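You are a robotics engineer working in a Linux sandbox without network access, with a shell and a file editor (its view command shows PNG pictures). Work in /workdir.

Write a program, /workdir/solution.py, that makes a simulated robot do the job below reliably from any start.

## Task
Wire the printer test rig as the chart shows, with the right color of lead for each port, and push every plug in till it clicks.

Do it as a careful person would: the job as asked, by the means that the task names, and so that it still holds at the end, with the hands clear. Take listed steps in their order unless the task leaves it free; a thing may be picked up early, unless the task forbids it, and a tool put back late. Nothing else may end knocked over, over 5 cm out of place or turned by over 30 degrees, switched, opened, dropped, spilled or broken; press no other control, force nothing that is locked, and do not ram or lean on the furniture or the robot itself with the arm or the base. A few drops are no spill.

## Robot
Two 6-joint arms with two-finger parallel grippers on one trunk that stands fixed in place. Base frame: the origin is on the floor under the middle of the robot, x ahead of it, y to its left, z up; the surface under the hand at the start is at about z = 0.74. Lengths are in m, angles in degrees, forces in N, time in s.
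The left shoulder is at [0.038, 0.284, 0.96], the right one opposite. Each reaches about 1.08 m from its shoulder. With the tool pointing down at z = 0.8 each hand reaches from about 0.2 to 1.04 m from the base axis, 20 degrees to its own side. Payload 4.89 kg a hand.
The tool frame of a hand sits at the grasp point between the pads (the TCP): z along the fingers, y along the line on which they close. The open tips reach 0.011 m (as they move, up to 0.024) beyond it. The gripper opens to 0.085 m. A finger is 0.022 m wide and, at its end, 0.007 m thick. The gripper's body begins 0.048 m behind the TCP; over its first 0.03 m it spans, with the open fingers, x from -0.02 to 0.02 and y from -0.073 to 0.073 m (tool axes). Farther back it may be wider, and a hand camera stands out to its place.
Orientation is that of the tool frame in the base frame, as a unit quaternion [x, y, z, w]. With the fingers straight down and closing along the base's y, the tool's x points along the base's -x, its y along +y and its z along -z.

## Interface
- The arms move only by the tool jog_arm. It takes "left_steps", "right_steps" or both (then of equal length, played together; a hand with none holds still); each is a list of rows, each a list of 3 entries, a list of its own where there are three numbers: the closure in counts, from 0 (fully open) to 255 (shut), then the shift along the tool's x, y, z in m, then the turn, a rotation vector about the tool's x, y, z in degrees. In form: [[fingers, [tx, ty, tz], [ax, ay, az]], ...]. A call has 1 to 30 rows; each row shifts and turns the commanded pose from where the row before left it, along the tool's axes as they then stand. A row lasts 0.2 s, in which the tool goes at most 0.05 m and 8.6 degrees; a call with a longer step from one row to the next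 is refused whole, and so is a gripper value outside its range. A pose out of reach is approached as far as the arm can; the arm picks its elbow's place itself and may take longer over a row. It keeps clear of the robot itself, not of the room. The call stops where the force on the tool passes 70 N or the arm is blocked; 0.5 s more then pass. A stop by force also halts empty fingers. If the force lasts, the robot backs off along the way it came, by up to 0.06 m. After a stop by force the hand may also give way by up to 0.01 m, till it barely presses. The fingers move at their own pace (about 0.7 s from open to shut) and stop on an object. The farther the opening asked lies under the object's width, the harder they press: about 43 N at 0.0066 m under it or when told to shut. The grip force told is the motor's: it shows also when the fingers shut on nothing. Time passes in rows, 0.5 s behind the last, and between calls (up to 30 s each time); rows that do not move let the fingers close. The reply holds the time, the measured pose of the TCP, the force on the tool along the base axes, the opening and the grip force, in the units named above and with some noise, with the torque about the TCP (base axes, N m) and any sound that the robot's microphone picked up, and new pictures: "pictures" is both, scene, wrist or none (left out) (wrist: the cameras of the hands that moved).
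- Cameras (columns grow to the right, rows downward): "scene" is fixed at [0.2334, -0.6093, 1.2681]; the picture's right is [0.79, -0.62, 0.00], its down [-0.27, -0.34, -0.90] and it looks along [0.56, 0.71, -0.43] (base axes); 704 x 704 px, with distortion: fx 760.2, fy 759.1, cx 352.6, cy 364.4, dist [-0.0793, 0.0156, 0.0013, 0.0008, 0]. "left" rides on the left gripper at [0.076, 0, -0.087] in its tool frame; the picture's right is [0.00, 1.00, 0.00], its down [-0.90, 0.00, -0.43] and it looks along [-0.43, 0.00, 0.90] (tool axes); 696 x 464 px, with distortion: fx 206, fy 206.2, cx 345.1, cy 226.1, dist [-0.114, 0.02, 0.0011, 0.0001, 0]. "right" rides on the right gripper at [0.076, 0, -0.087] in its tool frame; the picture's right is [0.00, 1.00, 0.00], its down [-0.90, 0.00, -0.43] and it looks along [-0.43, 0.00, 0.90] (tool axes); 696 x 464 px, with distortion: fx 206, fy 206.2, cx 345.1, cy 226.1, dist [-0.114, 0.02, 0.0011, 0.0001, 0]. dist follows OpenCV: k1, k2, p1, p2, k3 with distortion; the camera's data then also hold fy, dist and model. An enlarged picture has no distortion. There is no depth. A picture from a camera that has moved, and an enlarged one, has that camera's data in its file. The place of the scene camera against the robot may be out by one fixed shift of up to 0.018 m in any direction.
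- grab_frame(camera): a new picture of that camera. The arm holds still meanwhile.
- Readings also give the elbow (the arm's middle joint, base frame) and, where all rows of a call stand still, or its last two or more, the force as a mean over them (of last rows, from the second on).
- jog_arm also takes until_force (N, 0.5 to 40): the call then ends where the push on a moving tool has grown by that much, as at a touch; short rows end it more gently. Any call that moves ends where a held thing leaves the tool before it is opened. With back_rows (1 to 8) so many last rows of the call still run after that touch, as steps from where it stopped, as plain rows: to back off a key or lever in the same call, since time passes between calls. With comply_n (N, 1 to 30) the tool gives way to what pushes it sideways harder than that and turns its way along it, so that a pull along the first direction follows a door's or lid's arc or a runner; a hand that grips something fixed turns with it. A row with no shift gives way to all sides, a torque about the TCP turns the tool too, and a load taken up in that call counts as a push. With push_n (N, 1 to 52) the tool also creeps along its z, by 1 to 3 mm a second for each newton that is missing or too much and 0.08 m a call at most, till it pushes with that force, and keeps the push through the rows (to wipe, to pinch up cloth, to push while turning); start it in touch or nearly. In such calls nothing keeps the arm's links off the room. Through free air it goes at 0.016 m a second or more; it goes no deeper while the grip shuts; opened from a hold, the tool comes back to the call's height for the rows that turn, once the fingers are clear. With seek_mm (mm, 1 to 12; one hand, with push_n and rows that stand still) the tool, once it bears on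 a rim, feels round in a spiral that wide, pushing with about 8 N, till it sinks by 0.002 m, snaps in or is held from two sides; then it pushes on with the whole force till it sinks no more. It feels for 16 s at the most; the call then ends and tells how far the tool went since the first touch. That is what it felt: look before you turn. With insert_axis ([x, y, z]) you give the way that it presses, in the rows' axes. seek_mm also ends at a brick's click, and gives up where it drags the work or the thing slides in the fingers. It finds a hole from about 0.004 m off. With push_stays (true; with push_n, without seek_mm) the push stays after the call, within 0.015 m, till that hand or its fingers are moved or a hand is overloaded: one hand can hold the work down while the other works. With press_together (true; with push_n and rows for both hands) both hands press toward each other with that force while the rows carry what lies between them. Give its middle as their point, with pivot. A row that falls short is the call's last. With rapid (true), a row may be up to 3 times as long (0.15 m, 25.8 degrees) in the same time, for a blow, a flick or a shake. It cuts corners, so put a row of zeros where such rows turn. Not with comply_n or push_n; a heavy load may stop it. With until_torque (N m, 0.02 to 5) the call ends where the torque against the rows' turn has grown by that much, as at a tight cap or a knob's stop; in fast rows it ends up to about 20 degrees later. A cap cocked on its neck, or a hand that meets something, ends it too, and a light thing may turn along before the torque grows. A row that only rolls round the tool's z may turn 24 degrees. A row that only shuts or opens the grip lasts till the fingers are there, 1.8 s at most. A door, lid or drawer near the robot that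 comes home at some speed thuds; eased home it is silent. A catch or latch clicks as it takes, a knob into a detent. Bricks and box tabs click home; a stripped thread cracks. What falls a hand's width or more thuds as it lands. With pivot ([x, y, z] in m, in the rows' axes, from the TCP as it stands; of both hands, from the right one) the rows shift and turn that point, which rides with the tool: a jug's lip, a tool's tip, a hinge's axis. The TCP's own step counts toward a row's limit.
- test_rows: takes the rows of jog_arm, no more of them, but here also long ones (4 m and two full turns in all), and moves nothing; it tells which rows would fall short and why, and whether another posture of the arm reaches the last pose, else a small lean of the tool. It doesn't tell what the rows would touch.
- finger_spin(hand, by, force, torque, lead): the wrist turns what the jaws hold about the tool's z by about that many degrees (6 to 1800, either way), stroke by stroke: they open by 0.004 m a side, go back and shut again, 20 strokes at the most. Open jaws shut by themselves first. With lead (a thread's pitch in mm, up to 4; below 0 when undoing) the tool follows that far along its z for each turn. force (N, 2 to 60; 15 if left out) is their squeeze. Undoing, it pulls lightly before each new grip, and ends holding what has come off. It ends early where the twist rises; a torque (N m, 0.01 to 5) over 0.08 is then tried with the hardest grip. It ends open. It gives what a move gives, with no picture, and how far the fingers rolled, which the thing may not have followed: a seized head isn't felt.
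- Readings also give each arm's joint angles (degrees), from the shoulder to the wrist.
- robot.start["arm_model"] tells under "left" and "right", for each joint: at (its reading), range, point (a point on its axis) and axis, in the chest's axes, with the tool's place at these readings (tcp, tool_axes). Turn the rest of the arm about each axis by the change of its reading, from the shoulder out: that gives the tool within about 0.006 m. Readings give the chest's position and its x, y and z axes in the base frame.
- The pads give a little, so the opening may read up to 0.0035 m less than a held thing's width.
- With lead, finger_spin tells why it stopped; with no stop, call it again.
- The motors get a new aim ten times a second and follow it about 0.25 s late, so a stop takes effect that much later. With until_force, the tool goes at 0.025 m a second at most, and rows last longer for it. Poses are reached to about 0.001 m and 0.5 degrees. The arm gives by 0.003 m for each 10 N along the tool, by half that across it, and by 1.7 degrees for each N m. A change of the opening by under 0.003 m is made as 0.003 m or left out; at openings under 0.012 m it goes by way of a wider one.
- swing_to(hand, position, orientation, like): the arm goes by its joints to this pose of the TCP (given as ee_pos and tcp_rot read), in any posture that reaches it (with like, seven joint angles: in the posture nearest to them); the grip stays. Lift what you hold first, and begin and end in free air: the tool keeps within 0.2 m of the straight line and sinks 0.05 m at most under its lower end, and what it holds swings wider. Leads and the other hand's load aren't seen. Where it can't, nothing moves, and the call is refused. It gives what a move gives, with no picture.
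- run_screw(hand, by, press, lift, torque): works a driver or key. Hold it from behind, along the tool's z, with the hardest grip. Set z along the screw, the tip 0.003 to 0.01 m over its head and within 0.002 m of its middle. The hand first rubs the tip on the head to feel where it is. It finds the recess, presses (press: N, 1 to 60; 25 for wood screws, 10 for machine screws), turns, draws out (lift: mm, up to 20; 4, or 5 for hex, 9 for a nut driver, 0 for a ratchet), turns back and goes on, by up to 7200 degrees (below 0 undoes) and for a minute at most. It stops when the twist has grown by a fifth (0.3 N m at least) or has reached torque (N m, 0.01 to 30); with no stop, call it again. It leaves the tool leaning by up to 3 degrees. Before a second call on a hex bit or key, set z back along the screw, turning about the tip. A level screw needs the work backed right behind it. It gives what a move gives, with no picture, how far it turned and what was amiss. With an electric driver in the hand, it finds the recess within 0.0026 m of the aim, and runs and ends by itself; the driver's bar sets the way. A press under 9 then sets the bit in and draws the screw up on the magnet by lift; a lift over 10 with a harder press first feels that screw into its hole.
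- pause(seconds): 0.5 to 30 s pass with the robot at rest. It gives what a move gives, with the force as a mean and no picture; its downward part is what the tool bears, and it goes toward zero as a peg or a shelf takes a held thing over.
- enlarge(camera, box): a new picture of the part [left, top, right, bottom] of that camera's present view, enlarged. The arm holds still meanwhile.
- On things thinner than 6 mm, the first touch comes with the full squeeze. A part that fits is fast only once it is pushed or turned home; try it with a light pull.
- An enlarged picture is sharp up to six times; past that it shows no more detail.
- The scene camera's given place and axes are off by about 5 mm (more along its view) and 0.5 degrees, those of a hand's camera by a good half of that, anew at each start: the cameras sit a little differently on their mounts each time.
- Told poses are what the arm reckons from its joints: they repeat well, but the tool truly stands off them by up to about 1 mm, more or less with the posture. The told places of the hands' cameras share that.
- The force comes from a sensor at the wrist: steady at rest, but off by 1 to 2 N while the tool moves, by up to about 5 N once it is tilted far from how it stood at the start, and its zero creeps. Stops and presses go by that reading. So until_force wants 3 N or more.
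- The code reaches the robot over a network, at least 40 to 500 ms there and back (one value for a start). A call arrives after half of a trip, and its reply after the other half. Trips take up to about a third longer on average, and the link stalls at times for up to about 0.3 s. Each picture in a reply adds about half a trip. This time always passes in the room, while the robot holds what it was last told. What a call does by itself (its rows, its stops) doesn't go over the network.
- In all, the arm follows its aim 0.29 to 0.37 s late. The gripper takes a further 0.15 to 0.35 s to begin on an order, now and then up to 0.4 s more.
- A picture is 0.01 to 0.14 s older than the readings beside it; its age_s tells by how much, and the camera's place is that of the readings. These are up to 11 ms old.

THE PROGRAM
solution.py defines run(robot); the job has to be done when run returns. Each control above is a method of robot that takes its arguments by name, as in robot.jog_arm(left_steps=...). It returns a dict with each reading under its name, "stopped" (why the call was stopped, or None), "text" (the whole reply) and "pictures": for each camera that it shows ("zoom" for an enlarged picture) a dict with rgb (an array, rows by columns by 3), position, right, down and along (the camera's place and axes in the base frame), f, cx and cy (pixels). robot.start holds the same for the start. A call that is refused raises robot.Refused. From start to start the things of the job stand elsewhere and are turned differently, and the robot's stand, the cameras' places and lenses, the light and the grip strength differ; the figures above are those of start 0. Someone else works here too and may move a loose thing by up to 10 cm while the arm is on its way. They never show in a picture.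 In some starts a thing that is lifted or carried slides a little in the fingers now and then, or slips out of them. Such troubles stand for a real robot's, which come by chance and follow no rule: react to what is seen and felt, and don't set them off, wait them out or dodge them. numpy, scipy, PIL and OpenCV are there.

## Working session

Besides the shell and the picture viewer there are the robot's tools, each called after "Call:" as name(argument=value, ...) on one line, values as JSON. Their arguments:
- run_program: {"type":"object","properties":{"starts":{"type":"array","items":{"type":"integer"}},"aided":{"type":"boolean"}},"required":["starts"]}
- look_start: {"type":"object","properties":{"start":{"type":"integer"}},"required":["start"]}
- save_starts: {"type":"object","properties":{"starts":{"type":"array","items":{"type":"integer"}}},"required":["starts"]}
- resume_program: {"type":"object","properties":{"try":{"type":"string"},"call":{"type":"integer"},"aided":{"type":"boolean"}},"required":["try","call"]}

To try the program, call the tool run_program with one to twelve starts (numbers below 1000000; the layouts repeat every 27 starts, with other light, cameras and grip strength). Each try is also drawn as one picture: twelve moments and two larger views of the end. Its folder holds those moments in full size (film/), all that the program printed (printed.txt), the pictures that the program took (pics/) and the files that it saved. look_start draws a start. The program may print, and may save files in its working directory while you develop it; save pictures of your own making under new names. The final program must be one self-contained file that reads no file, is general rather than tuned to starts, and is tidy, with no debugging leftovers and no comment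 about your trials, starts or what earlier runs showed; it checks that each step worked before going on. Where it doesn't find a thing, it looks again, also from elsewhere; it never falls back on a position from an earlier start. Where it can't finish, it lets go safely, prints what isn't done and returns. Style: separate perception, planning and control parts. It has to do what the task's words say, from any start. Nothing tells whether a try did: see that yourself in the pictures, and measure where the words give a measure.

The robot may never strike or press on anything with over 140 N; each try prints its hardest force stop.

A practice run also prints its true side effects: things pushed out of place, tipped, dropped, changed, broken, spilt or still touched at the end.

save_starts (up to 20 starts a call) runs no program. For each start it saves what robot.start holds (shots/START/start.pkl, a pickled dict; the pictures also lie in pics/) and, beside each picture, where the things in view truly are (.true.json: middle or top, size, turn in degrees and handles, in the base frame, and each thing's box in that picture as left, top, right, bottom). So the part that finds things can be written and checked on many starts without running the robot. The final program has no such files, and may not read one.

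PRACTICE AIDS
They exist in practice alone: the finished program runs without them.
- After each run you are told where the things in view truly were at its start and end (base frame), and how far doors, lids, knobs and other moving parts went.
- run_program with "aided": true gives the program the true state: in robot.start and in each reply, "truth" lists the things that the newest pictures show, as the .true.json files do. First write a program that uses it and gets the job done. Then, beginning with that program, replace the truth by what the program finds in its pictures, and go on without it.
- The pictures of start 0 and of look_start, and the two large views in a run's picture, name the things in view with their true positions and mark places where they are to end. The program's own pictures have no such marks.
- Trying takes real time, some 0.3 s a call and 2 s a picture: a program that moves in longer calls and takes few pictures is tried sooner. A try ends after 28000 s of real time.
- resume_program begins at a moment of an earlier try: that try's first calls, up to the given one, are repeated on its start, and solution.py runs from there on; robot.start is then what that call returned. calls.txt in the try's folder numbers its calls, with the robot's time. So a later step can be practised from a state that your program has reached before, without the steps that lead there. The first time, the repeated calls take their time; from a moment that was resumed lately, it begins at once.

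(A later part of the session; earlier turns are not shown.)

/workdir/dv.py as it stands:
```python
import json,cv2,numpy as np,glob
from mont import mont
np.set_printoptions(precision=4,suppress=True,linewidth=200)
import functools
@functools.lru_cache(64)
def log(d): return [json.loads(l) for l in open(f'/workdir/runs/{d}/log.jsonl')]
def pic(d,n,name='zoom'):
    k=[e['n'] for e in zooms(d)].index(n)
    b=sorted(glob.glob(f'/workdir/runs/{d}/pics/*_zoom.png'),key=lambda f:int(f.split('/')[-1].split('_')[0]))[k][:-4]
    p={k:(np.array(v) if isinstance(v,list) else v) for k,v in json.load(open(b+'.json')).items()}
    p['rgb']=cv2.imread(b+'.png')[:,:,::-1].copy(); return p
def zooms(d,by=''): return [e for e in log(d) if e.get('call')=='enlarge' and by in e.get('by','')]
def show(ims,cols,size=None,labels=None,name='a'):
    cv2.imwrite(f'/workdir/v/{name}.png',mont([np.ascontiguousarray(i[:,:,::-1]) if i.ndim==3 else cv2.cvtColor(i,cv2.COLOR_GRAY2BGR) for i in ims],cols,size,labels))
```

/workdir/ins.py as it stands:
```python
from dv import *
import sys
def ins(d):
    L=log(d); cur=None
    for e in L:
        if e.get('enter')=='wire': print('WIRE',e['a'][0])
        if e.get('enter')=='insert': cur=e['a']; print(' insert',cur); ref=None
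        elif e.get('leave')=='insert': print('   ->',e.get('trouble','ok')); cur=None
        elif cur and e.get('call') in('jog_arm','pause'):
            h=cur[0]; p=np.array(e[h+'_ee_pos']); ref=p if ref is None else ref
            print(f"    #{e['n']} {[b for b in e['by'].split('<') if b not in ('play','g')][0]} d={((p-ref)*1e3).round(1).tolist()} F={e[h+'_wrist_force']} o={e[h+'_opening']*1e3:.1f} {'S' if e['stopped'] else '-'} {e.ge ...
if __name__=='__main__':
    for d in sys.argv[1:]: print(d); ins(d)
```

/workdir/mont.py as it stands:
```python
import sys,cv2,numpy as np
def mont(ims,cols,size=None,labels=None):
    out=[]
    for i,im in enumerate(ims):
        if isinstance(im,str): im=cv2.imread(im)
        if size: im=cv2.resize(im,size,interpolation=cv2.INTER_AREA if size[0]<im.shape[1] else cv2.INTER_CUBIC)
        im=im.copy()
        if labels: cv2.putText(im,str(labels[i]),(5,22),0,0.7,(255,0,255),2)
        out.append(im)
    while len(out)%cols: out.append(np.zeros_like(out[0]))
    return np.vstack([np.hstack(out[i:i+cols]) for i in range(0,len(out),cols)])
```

```bash
cd /workdir; python - <<'EOF'
from dv import *
for e in log('013_start4'):
    if e.get('n') in (53,) and e.get('call'): print(e['stopped'],e['text'],e['args'])
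for e in log('013_start9'):
    if e.get('call') and e['n']>=186 and 'time' in e: print(e['n'],e['by'],e['args'],round(e['time'],1),e['left_ee_pos'],e['right_ee_pos'],e['left_opening'],e['right_opening'],e['left_wrist_force'],e['right_wrist_force'],e.get('heard'),e['stopped'])
    if e.get('enter')=='take': print(e['a'][:2])
EOF
python ins.py 013_start9 013_start2 | grep -v -e settle -e feel
```

```text
stopped in row 4 (left hand): the force on the tool passed its limit at 70 N (the readings are from after the stop); the commanded pose is now the measured one ['heard: snap', 'stops so far: 1, the hardest at 70 N', 'stopped in row 4 (left hand): the force on the tool passed its limit at 70 N (the readings are from after the stop); the commanded pose is now the measured one'] {'left_steps': 4}
['left', 'yellow']
['right', 'yellow']
['left', 'white']
['right', 'white']
['left', 'blue']
['right', 'blue']
['left', 'red']
['right', 'red']
186 play<move<shift_plug<g<take<g<wire<g<work {'right_steps': 3} 278.6 [0.7823, 0.2004, 0.8471] [0.7877, -0.2124, 0.7854] 0.016 0.016 [0.4, -0.1, -0.2] [0.0, -0.1, -0.1] None None
187 play<feel<set_down<shift_plug<g<take<g<wire<g<work {'right_steps': 4, 'until_force': 5} 280.2 [0.7823, 0.2004, 0.8472] [0.7877, -0.2125, 0.7692] 0.016 0.016 [0.4, -0.1, -0.1] [0.4, -0.7, 0.0] None None
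188 grip<set_down<shift_plug<g<take<g<wire<g<work {'right_steps': 1} 281.5 [0.7823, 0.2004, 0.8472] [0.7876, -0.2125, 0.7692] 0.016 0.024 [0.5, -0.2, -0.2] [0.3, -0.7, 0.1] None None
189 play<move<set_down<shift_plug<g<take<g<wire<g<work {'right_steps': 2} 282.6 [0.7823, 0.2004, 0.8471] [0.7878, -0.2116, 0.8187] 0.016 0.024 [0.4, -0.2, -0.1] [0.3, -0.3, -0.2] None None
190 play<move<travel<look_closely<g<take<g<wire<g<work {'right_steps': 3} 284.0 [0.7823, 0.2005, 0.8471] [0.7728, -0.1328, 0.8826] 0.016 0.024 [0.3, -0.2, -0.5] [-0.2, -0.3, -0.5] None None
191 settle<look_closely<g<take<g<wire<g<work {'seconds': 0.5} 285.1 [0.7823, 0.2005, 0.8472] [0.7729, -0.1328, 0.8827] 0.016 0.024 [0.1, -0.3, -0.3] [-0.4, -0.7, -0.3] None None
193 play<move<travel<close_on<g<take<g<wire<g<work {'right_steps': 6} 287.4 [0.7822, 0.2005, 0.8473] [0.787, -0.204, 0.7903] 0.016 0.024 [0.3, -0.3, -0.7] [-0.8, 0.1, -0.9] None None
194 play<feel<close_on<g<take<g<wire<g<work {'right_steps': 5, 'until_force': 5} 289.1 [0.7823, 0.2004, 0.8472] [0.787, -0.2039, 0.7675] 0.016 0.024 [0.3, 0.2, -0.8] [-0.7, -0.1, -0.5] None None
195 grip<close_on<g<take<g<wire<g<work {'right_steps': 1} 290.4 [0.7823, 0.2004, 0.8472] [0.787, -0.2039, 0.7675] 0.016 0.016 [0.2, 0.2, -0.7] [-0.5, 0.1, -0.5] None None
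197 play<move<take<g<wire<g<work {'right_steps': 9} 293.1 [0.7824, 0.2003, 0.8471] [0.7868, -0.1637, 0.8474] 0.016 0.016 [0.4, 0.5, -0.7] [-0.6, -0.4, -0.6] None None
198 play<move<carry<wire<g<work {'left_steps': 20, 'right_steps': 20} 296.8 [0.7312, 0.3355, 0.9508] [0.7325, 0.0489, 0.9513] 0.016 0.0 [-0.5, 0.9, 0.3] [0.1, 0.4, 0.4] thud stopped in row 14 (right hand): the held thing left the tool; the commanded pose is now the measured one
199 settle<move<carry<wire<g<work {'seconds': 0.5} 297.9 [0.7312, 0.3353, 0.9508] [0.7326, 0.0489, 0.951] 0.016 0.0 [-0.4, 0.6, 0.0] [0.1, 0.2, 0.1] None None
200 play<move<let_go<g<work {'left_steps': 3, 'right_steps': 3} 299.2 [0.7188, 0.3354, 0.9402] [0.7187, 0.049, 0.9404] 0.016 0.0 [0.5, 0.2, 0.2] [0.5, -0.2, -0.1] None None
201 play<move<let_go<g<work {'left_steps': 13, 'right_steps': 13} 302.3 [0.7731, 0.2541, 0.8159] [0.7821, -0.1843, 0.8076] 0.016 0.0 [-0.3, -0.6, 0.7] [-0.7, 0.3, -0.8] None None
202 settle<move<let_go<g<work {'seconds': 0.5} 303.4 [0.773, 0.2543, 0.8159] [0.7823, -0.1845, 0.8077] 0.016 0.0 [-0.1, -0.7, 0.6] [-0.6, 0.0, -0.8] None None
013_start9
WIRE yellow
 insert ['left', 2]
    #48 move d=[0.0, 0.0, 0.0] F=[-1.4, 0.0, 1.3] o=16.0 - 
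    #52 rub_in d=[-1.3, 0.2, -10.5] F=[-6.4, 1.7, 11.4] o=16.0 - 
    #53 push_home d=[-1.1, 0.2, -15.5] F=[-6.1, 2.5, 15.9] o=16.0 - snap
    #54 push_home d=[-0.8, 0.2, -15.2] F=[-3.6, 0.7, 2.5] o=16.0 - 
   -> ok
 insert ['right', 9]
    #59 move d=[0.0, 0.0, 0.0] F=[2.3, 0.8, -0.5] o=16.0 - 
    #63 rub_in d=[0.5, -0.5, -9.7] F=[1.0, -1.1, 9.6] o=16.0 - 
    #64 push_home d=[0.8, -0.7, -15.1] F=[0.0, -1.8, 13.1] o=16.0 - snap
    #65 push_home d=[1.1, -0.7, -14.8] F=[2.9, -1.4, 0.4] o=16.0 - 
   -> ok
WIRE white
 insert ['left', 4]
    #93 move d=[0.0, 0.0, 0.0] F=[-2.1, 0.5, 0.7] o=16.0 - 
    #97 rub_in d=[-1.6, -0.7, -8.2] F=[-6.7, 0.2, 10.6] o=16.0 - 
    #98 push_home d=[-1.4, -0.6, -13.7] F=[-10.2, 0.7, 14.2] o=16.0 - snap
    #99 push_home d=[-1.2, -0.7, -13.6] F=[-4.8, 0.5, 0.7] o=16.0 - 
   -> ok
 insert ['right', 7]
    #104 move d=[0.0, 0.0, 0.0] F=[1.9, 0.7, -0.2] o=16.0 - 
    #108 rub_in d=[-0.8, -0.5, -6.8] F=[0.5, 0.5, 11.7] o=16.0 - 
    #109 move d=[1.4, -0.8, -2.9] F=[2.0, 1.1, -0.4] o=16.0 - 
    #110 rub_in d=[1.9, -1.4, -8.8] F=[4.1, 0.6, 8.5] o=16.0 - 
    #111 push_home d=[1.5, -1.5, -11.3] F=[2.6, -0.5, 17.4] o=16.0 - 
    #112 push_home d=[1.4, -1.7, -14.6] F=[-1.3, -4.0, 23.6] o=16.0 - snap
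    #113 push_home d=[1.8, -1.7, -14.4] F=[4.9, -0.7, -1.7] o=16.0 - 
   -> ok
WIRE blue
 insert ['left', 6]
    #141 move d=[0.0, 0.0, 0.0] F=[-1.6, -0.4, 0.7] o=16.0 - 
    #145 rub_in d=[-0.4, -0.1, -8.8] F=[-3.0, 2.7, 10.0] o=16.0 - 
    #146 push_home d=[-0.5, -0.1, -14.8] F=[-3.1, 3.3, 14.7] o=16.0 - snap
    #147 push_home d=[-0.2, -0.1, -14.5] F=[-1.1, 2.1, 1.5] o=16.0 - 
   -> ok
 insert ['right', 0]
    #152 move d=[0.0, 0.0, 0.0] F=[2.2, 1.0, -0.3] o=16.0 - 
    #156 rub_in d=[0.3, 0.4, -6.2] F=[1.5, 1.3, 13.1] o=16.0 - 
    #157 move d=[2.7, 0.3, -3.0] F=[2.4, 1.2, -0.6] o=16.0 - 
    #158 rub_in d=[1.9, -0.3, -8.0] F=[-0.7, -2.6, 9.8] o=16.0 - 
    #159 push_home d=[1.7, -0.7, -10.2] F=[-2.1, -3.5, 16.1] o=16.0 - 
    #160 push_home d=[1.7, -0.3, -14.4] F=[-5.2, -2.6, 20.7] o=16.0 - snap
    #161 push_home d=[2.3, -0.4, -14.0] F=[0.0, 0.9, 0.8] o=16.0 - 
   -> ok
WIRE red
013_start2
WIRE red
 insert ['left', 5]
    #48 move d=[0.0, 0.0, 0.0] F=[-2.3, -1.7, 1.0] o=15.9 - 
    #52 rub_in d=[0.4, -0.1, -9.3] F=[1.3, -0.4, 11.5] o=15.9 - 
    #53 push_home d=[0.6, -0.5, -15.3] F=[-1.5, 0.8, 14.6] o=15.9 - snap
    #54 push_home d=[0.8, -0.4, -15.1] F=[2.2, -1.0, 4.1] o=15.9 - 
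   -> ok
 insert ['right', 1]
    #59 move d=[0.0, 0.0, 0.0] F=[2.1, 1.2, -0.2] o=15.9 - 
    #63 rub_in d=[0.0, 0.6, -9.0] F=[3.4, 0.6, 10.2] o=15.9 - 
    #64 push_home d=[0.1, 0.6, -12.6] F=[1.7, 0.6, 18.0] o=15.9 - snap
    #65 push_home d=[0.3, 0.6, -12.6] F=[5.5, 1.3, 3.1] o=15.9 - 
   -> ok
WIRE blue
 insert ['left', 6]
    #113 move d=[0.0, 0.0, 0.0] F=[-2.1, -1.1, 1.0] o=15.9 - 
    #117 rub_in d=[0.6, 0.3, -8.2] F=[-1.0, 1.3, 12.7] o=15.9 - 
    #118 push_home d=[0.5, 0.7, -13.2] F=[-1.9, 2.7, 15.6] o=15.9 - snap
    #119 push_home d=[0.7, 0.7, -13.0] F=[-0.2, 1.0, 2.1] o=15.9 - 
   -> ok
 insert ['right', 0]
    #124 move d=[0.0, 0.0, 0.0] F=[2.4, 1.1, -0.3] o=15.9 - 
    #128 rub_in d=[0.9, -1.4, -9.0] F=[1.5, 0.8, 10.2] o=15.9 - 
    #129 push_home d=[0.9, -1.2, -13.7] F=[1.5, 0.0, 14.5] o=15.9 - snap
    #130 push_home d=[1.1, -1.2, -13.6] F=[2.4, 0.8, 3.4] o=15.9 - 
   -> ok
WIRE yellow
WIRE white
WIRE yellow
WIRE white
WIRE green
WIRE yellow
```

View /workdir/runs/013_start9/film.png

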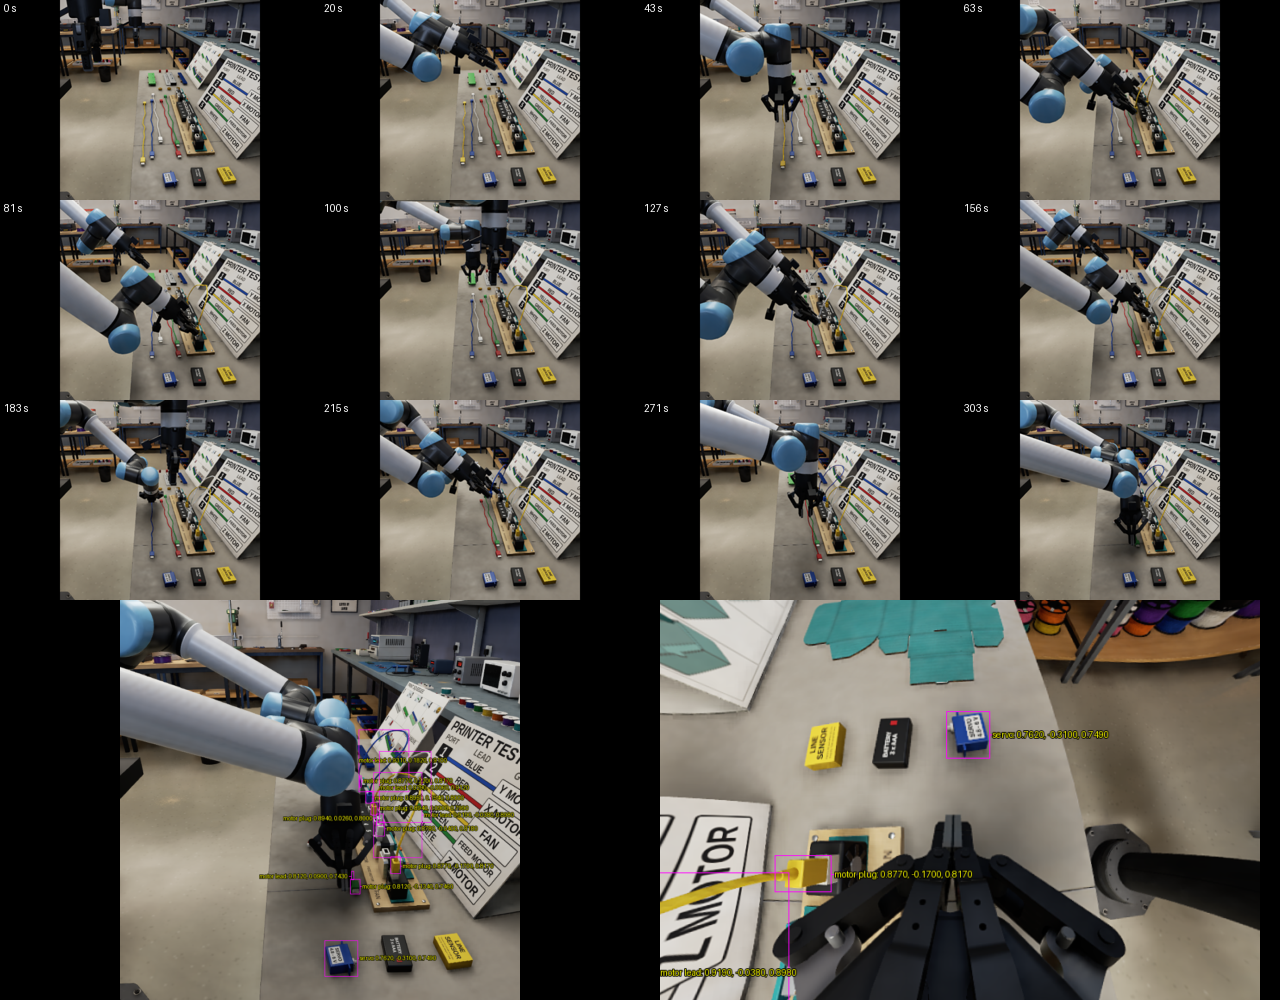

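```bash
cd /workdir; cat > hov.py <<'EOF'
from dv import *
import sys
def inhand(d):
    return [e for e in zooms(d) if e['by'].split('<')[1] in ('take','insert')]
if __name__=='__main__':
    ims=[];lb=[]
    for d in sys.argv[1:]:
        for e in inhand(d):
            im=pic(d,e['n'])['rgb'][:,150:546]; ims.append((255*(im/255.)**0.7).astype(np.uint8)); lb.append(f"{d[9:]} #{e['n']} {e['args']['camera'][0]} {e['by'].split('<')[1][0]}")
    show(ims,6,(258,300),lb)
EOF
python hov.py 013_start9
```

```text
(no output)
```

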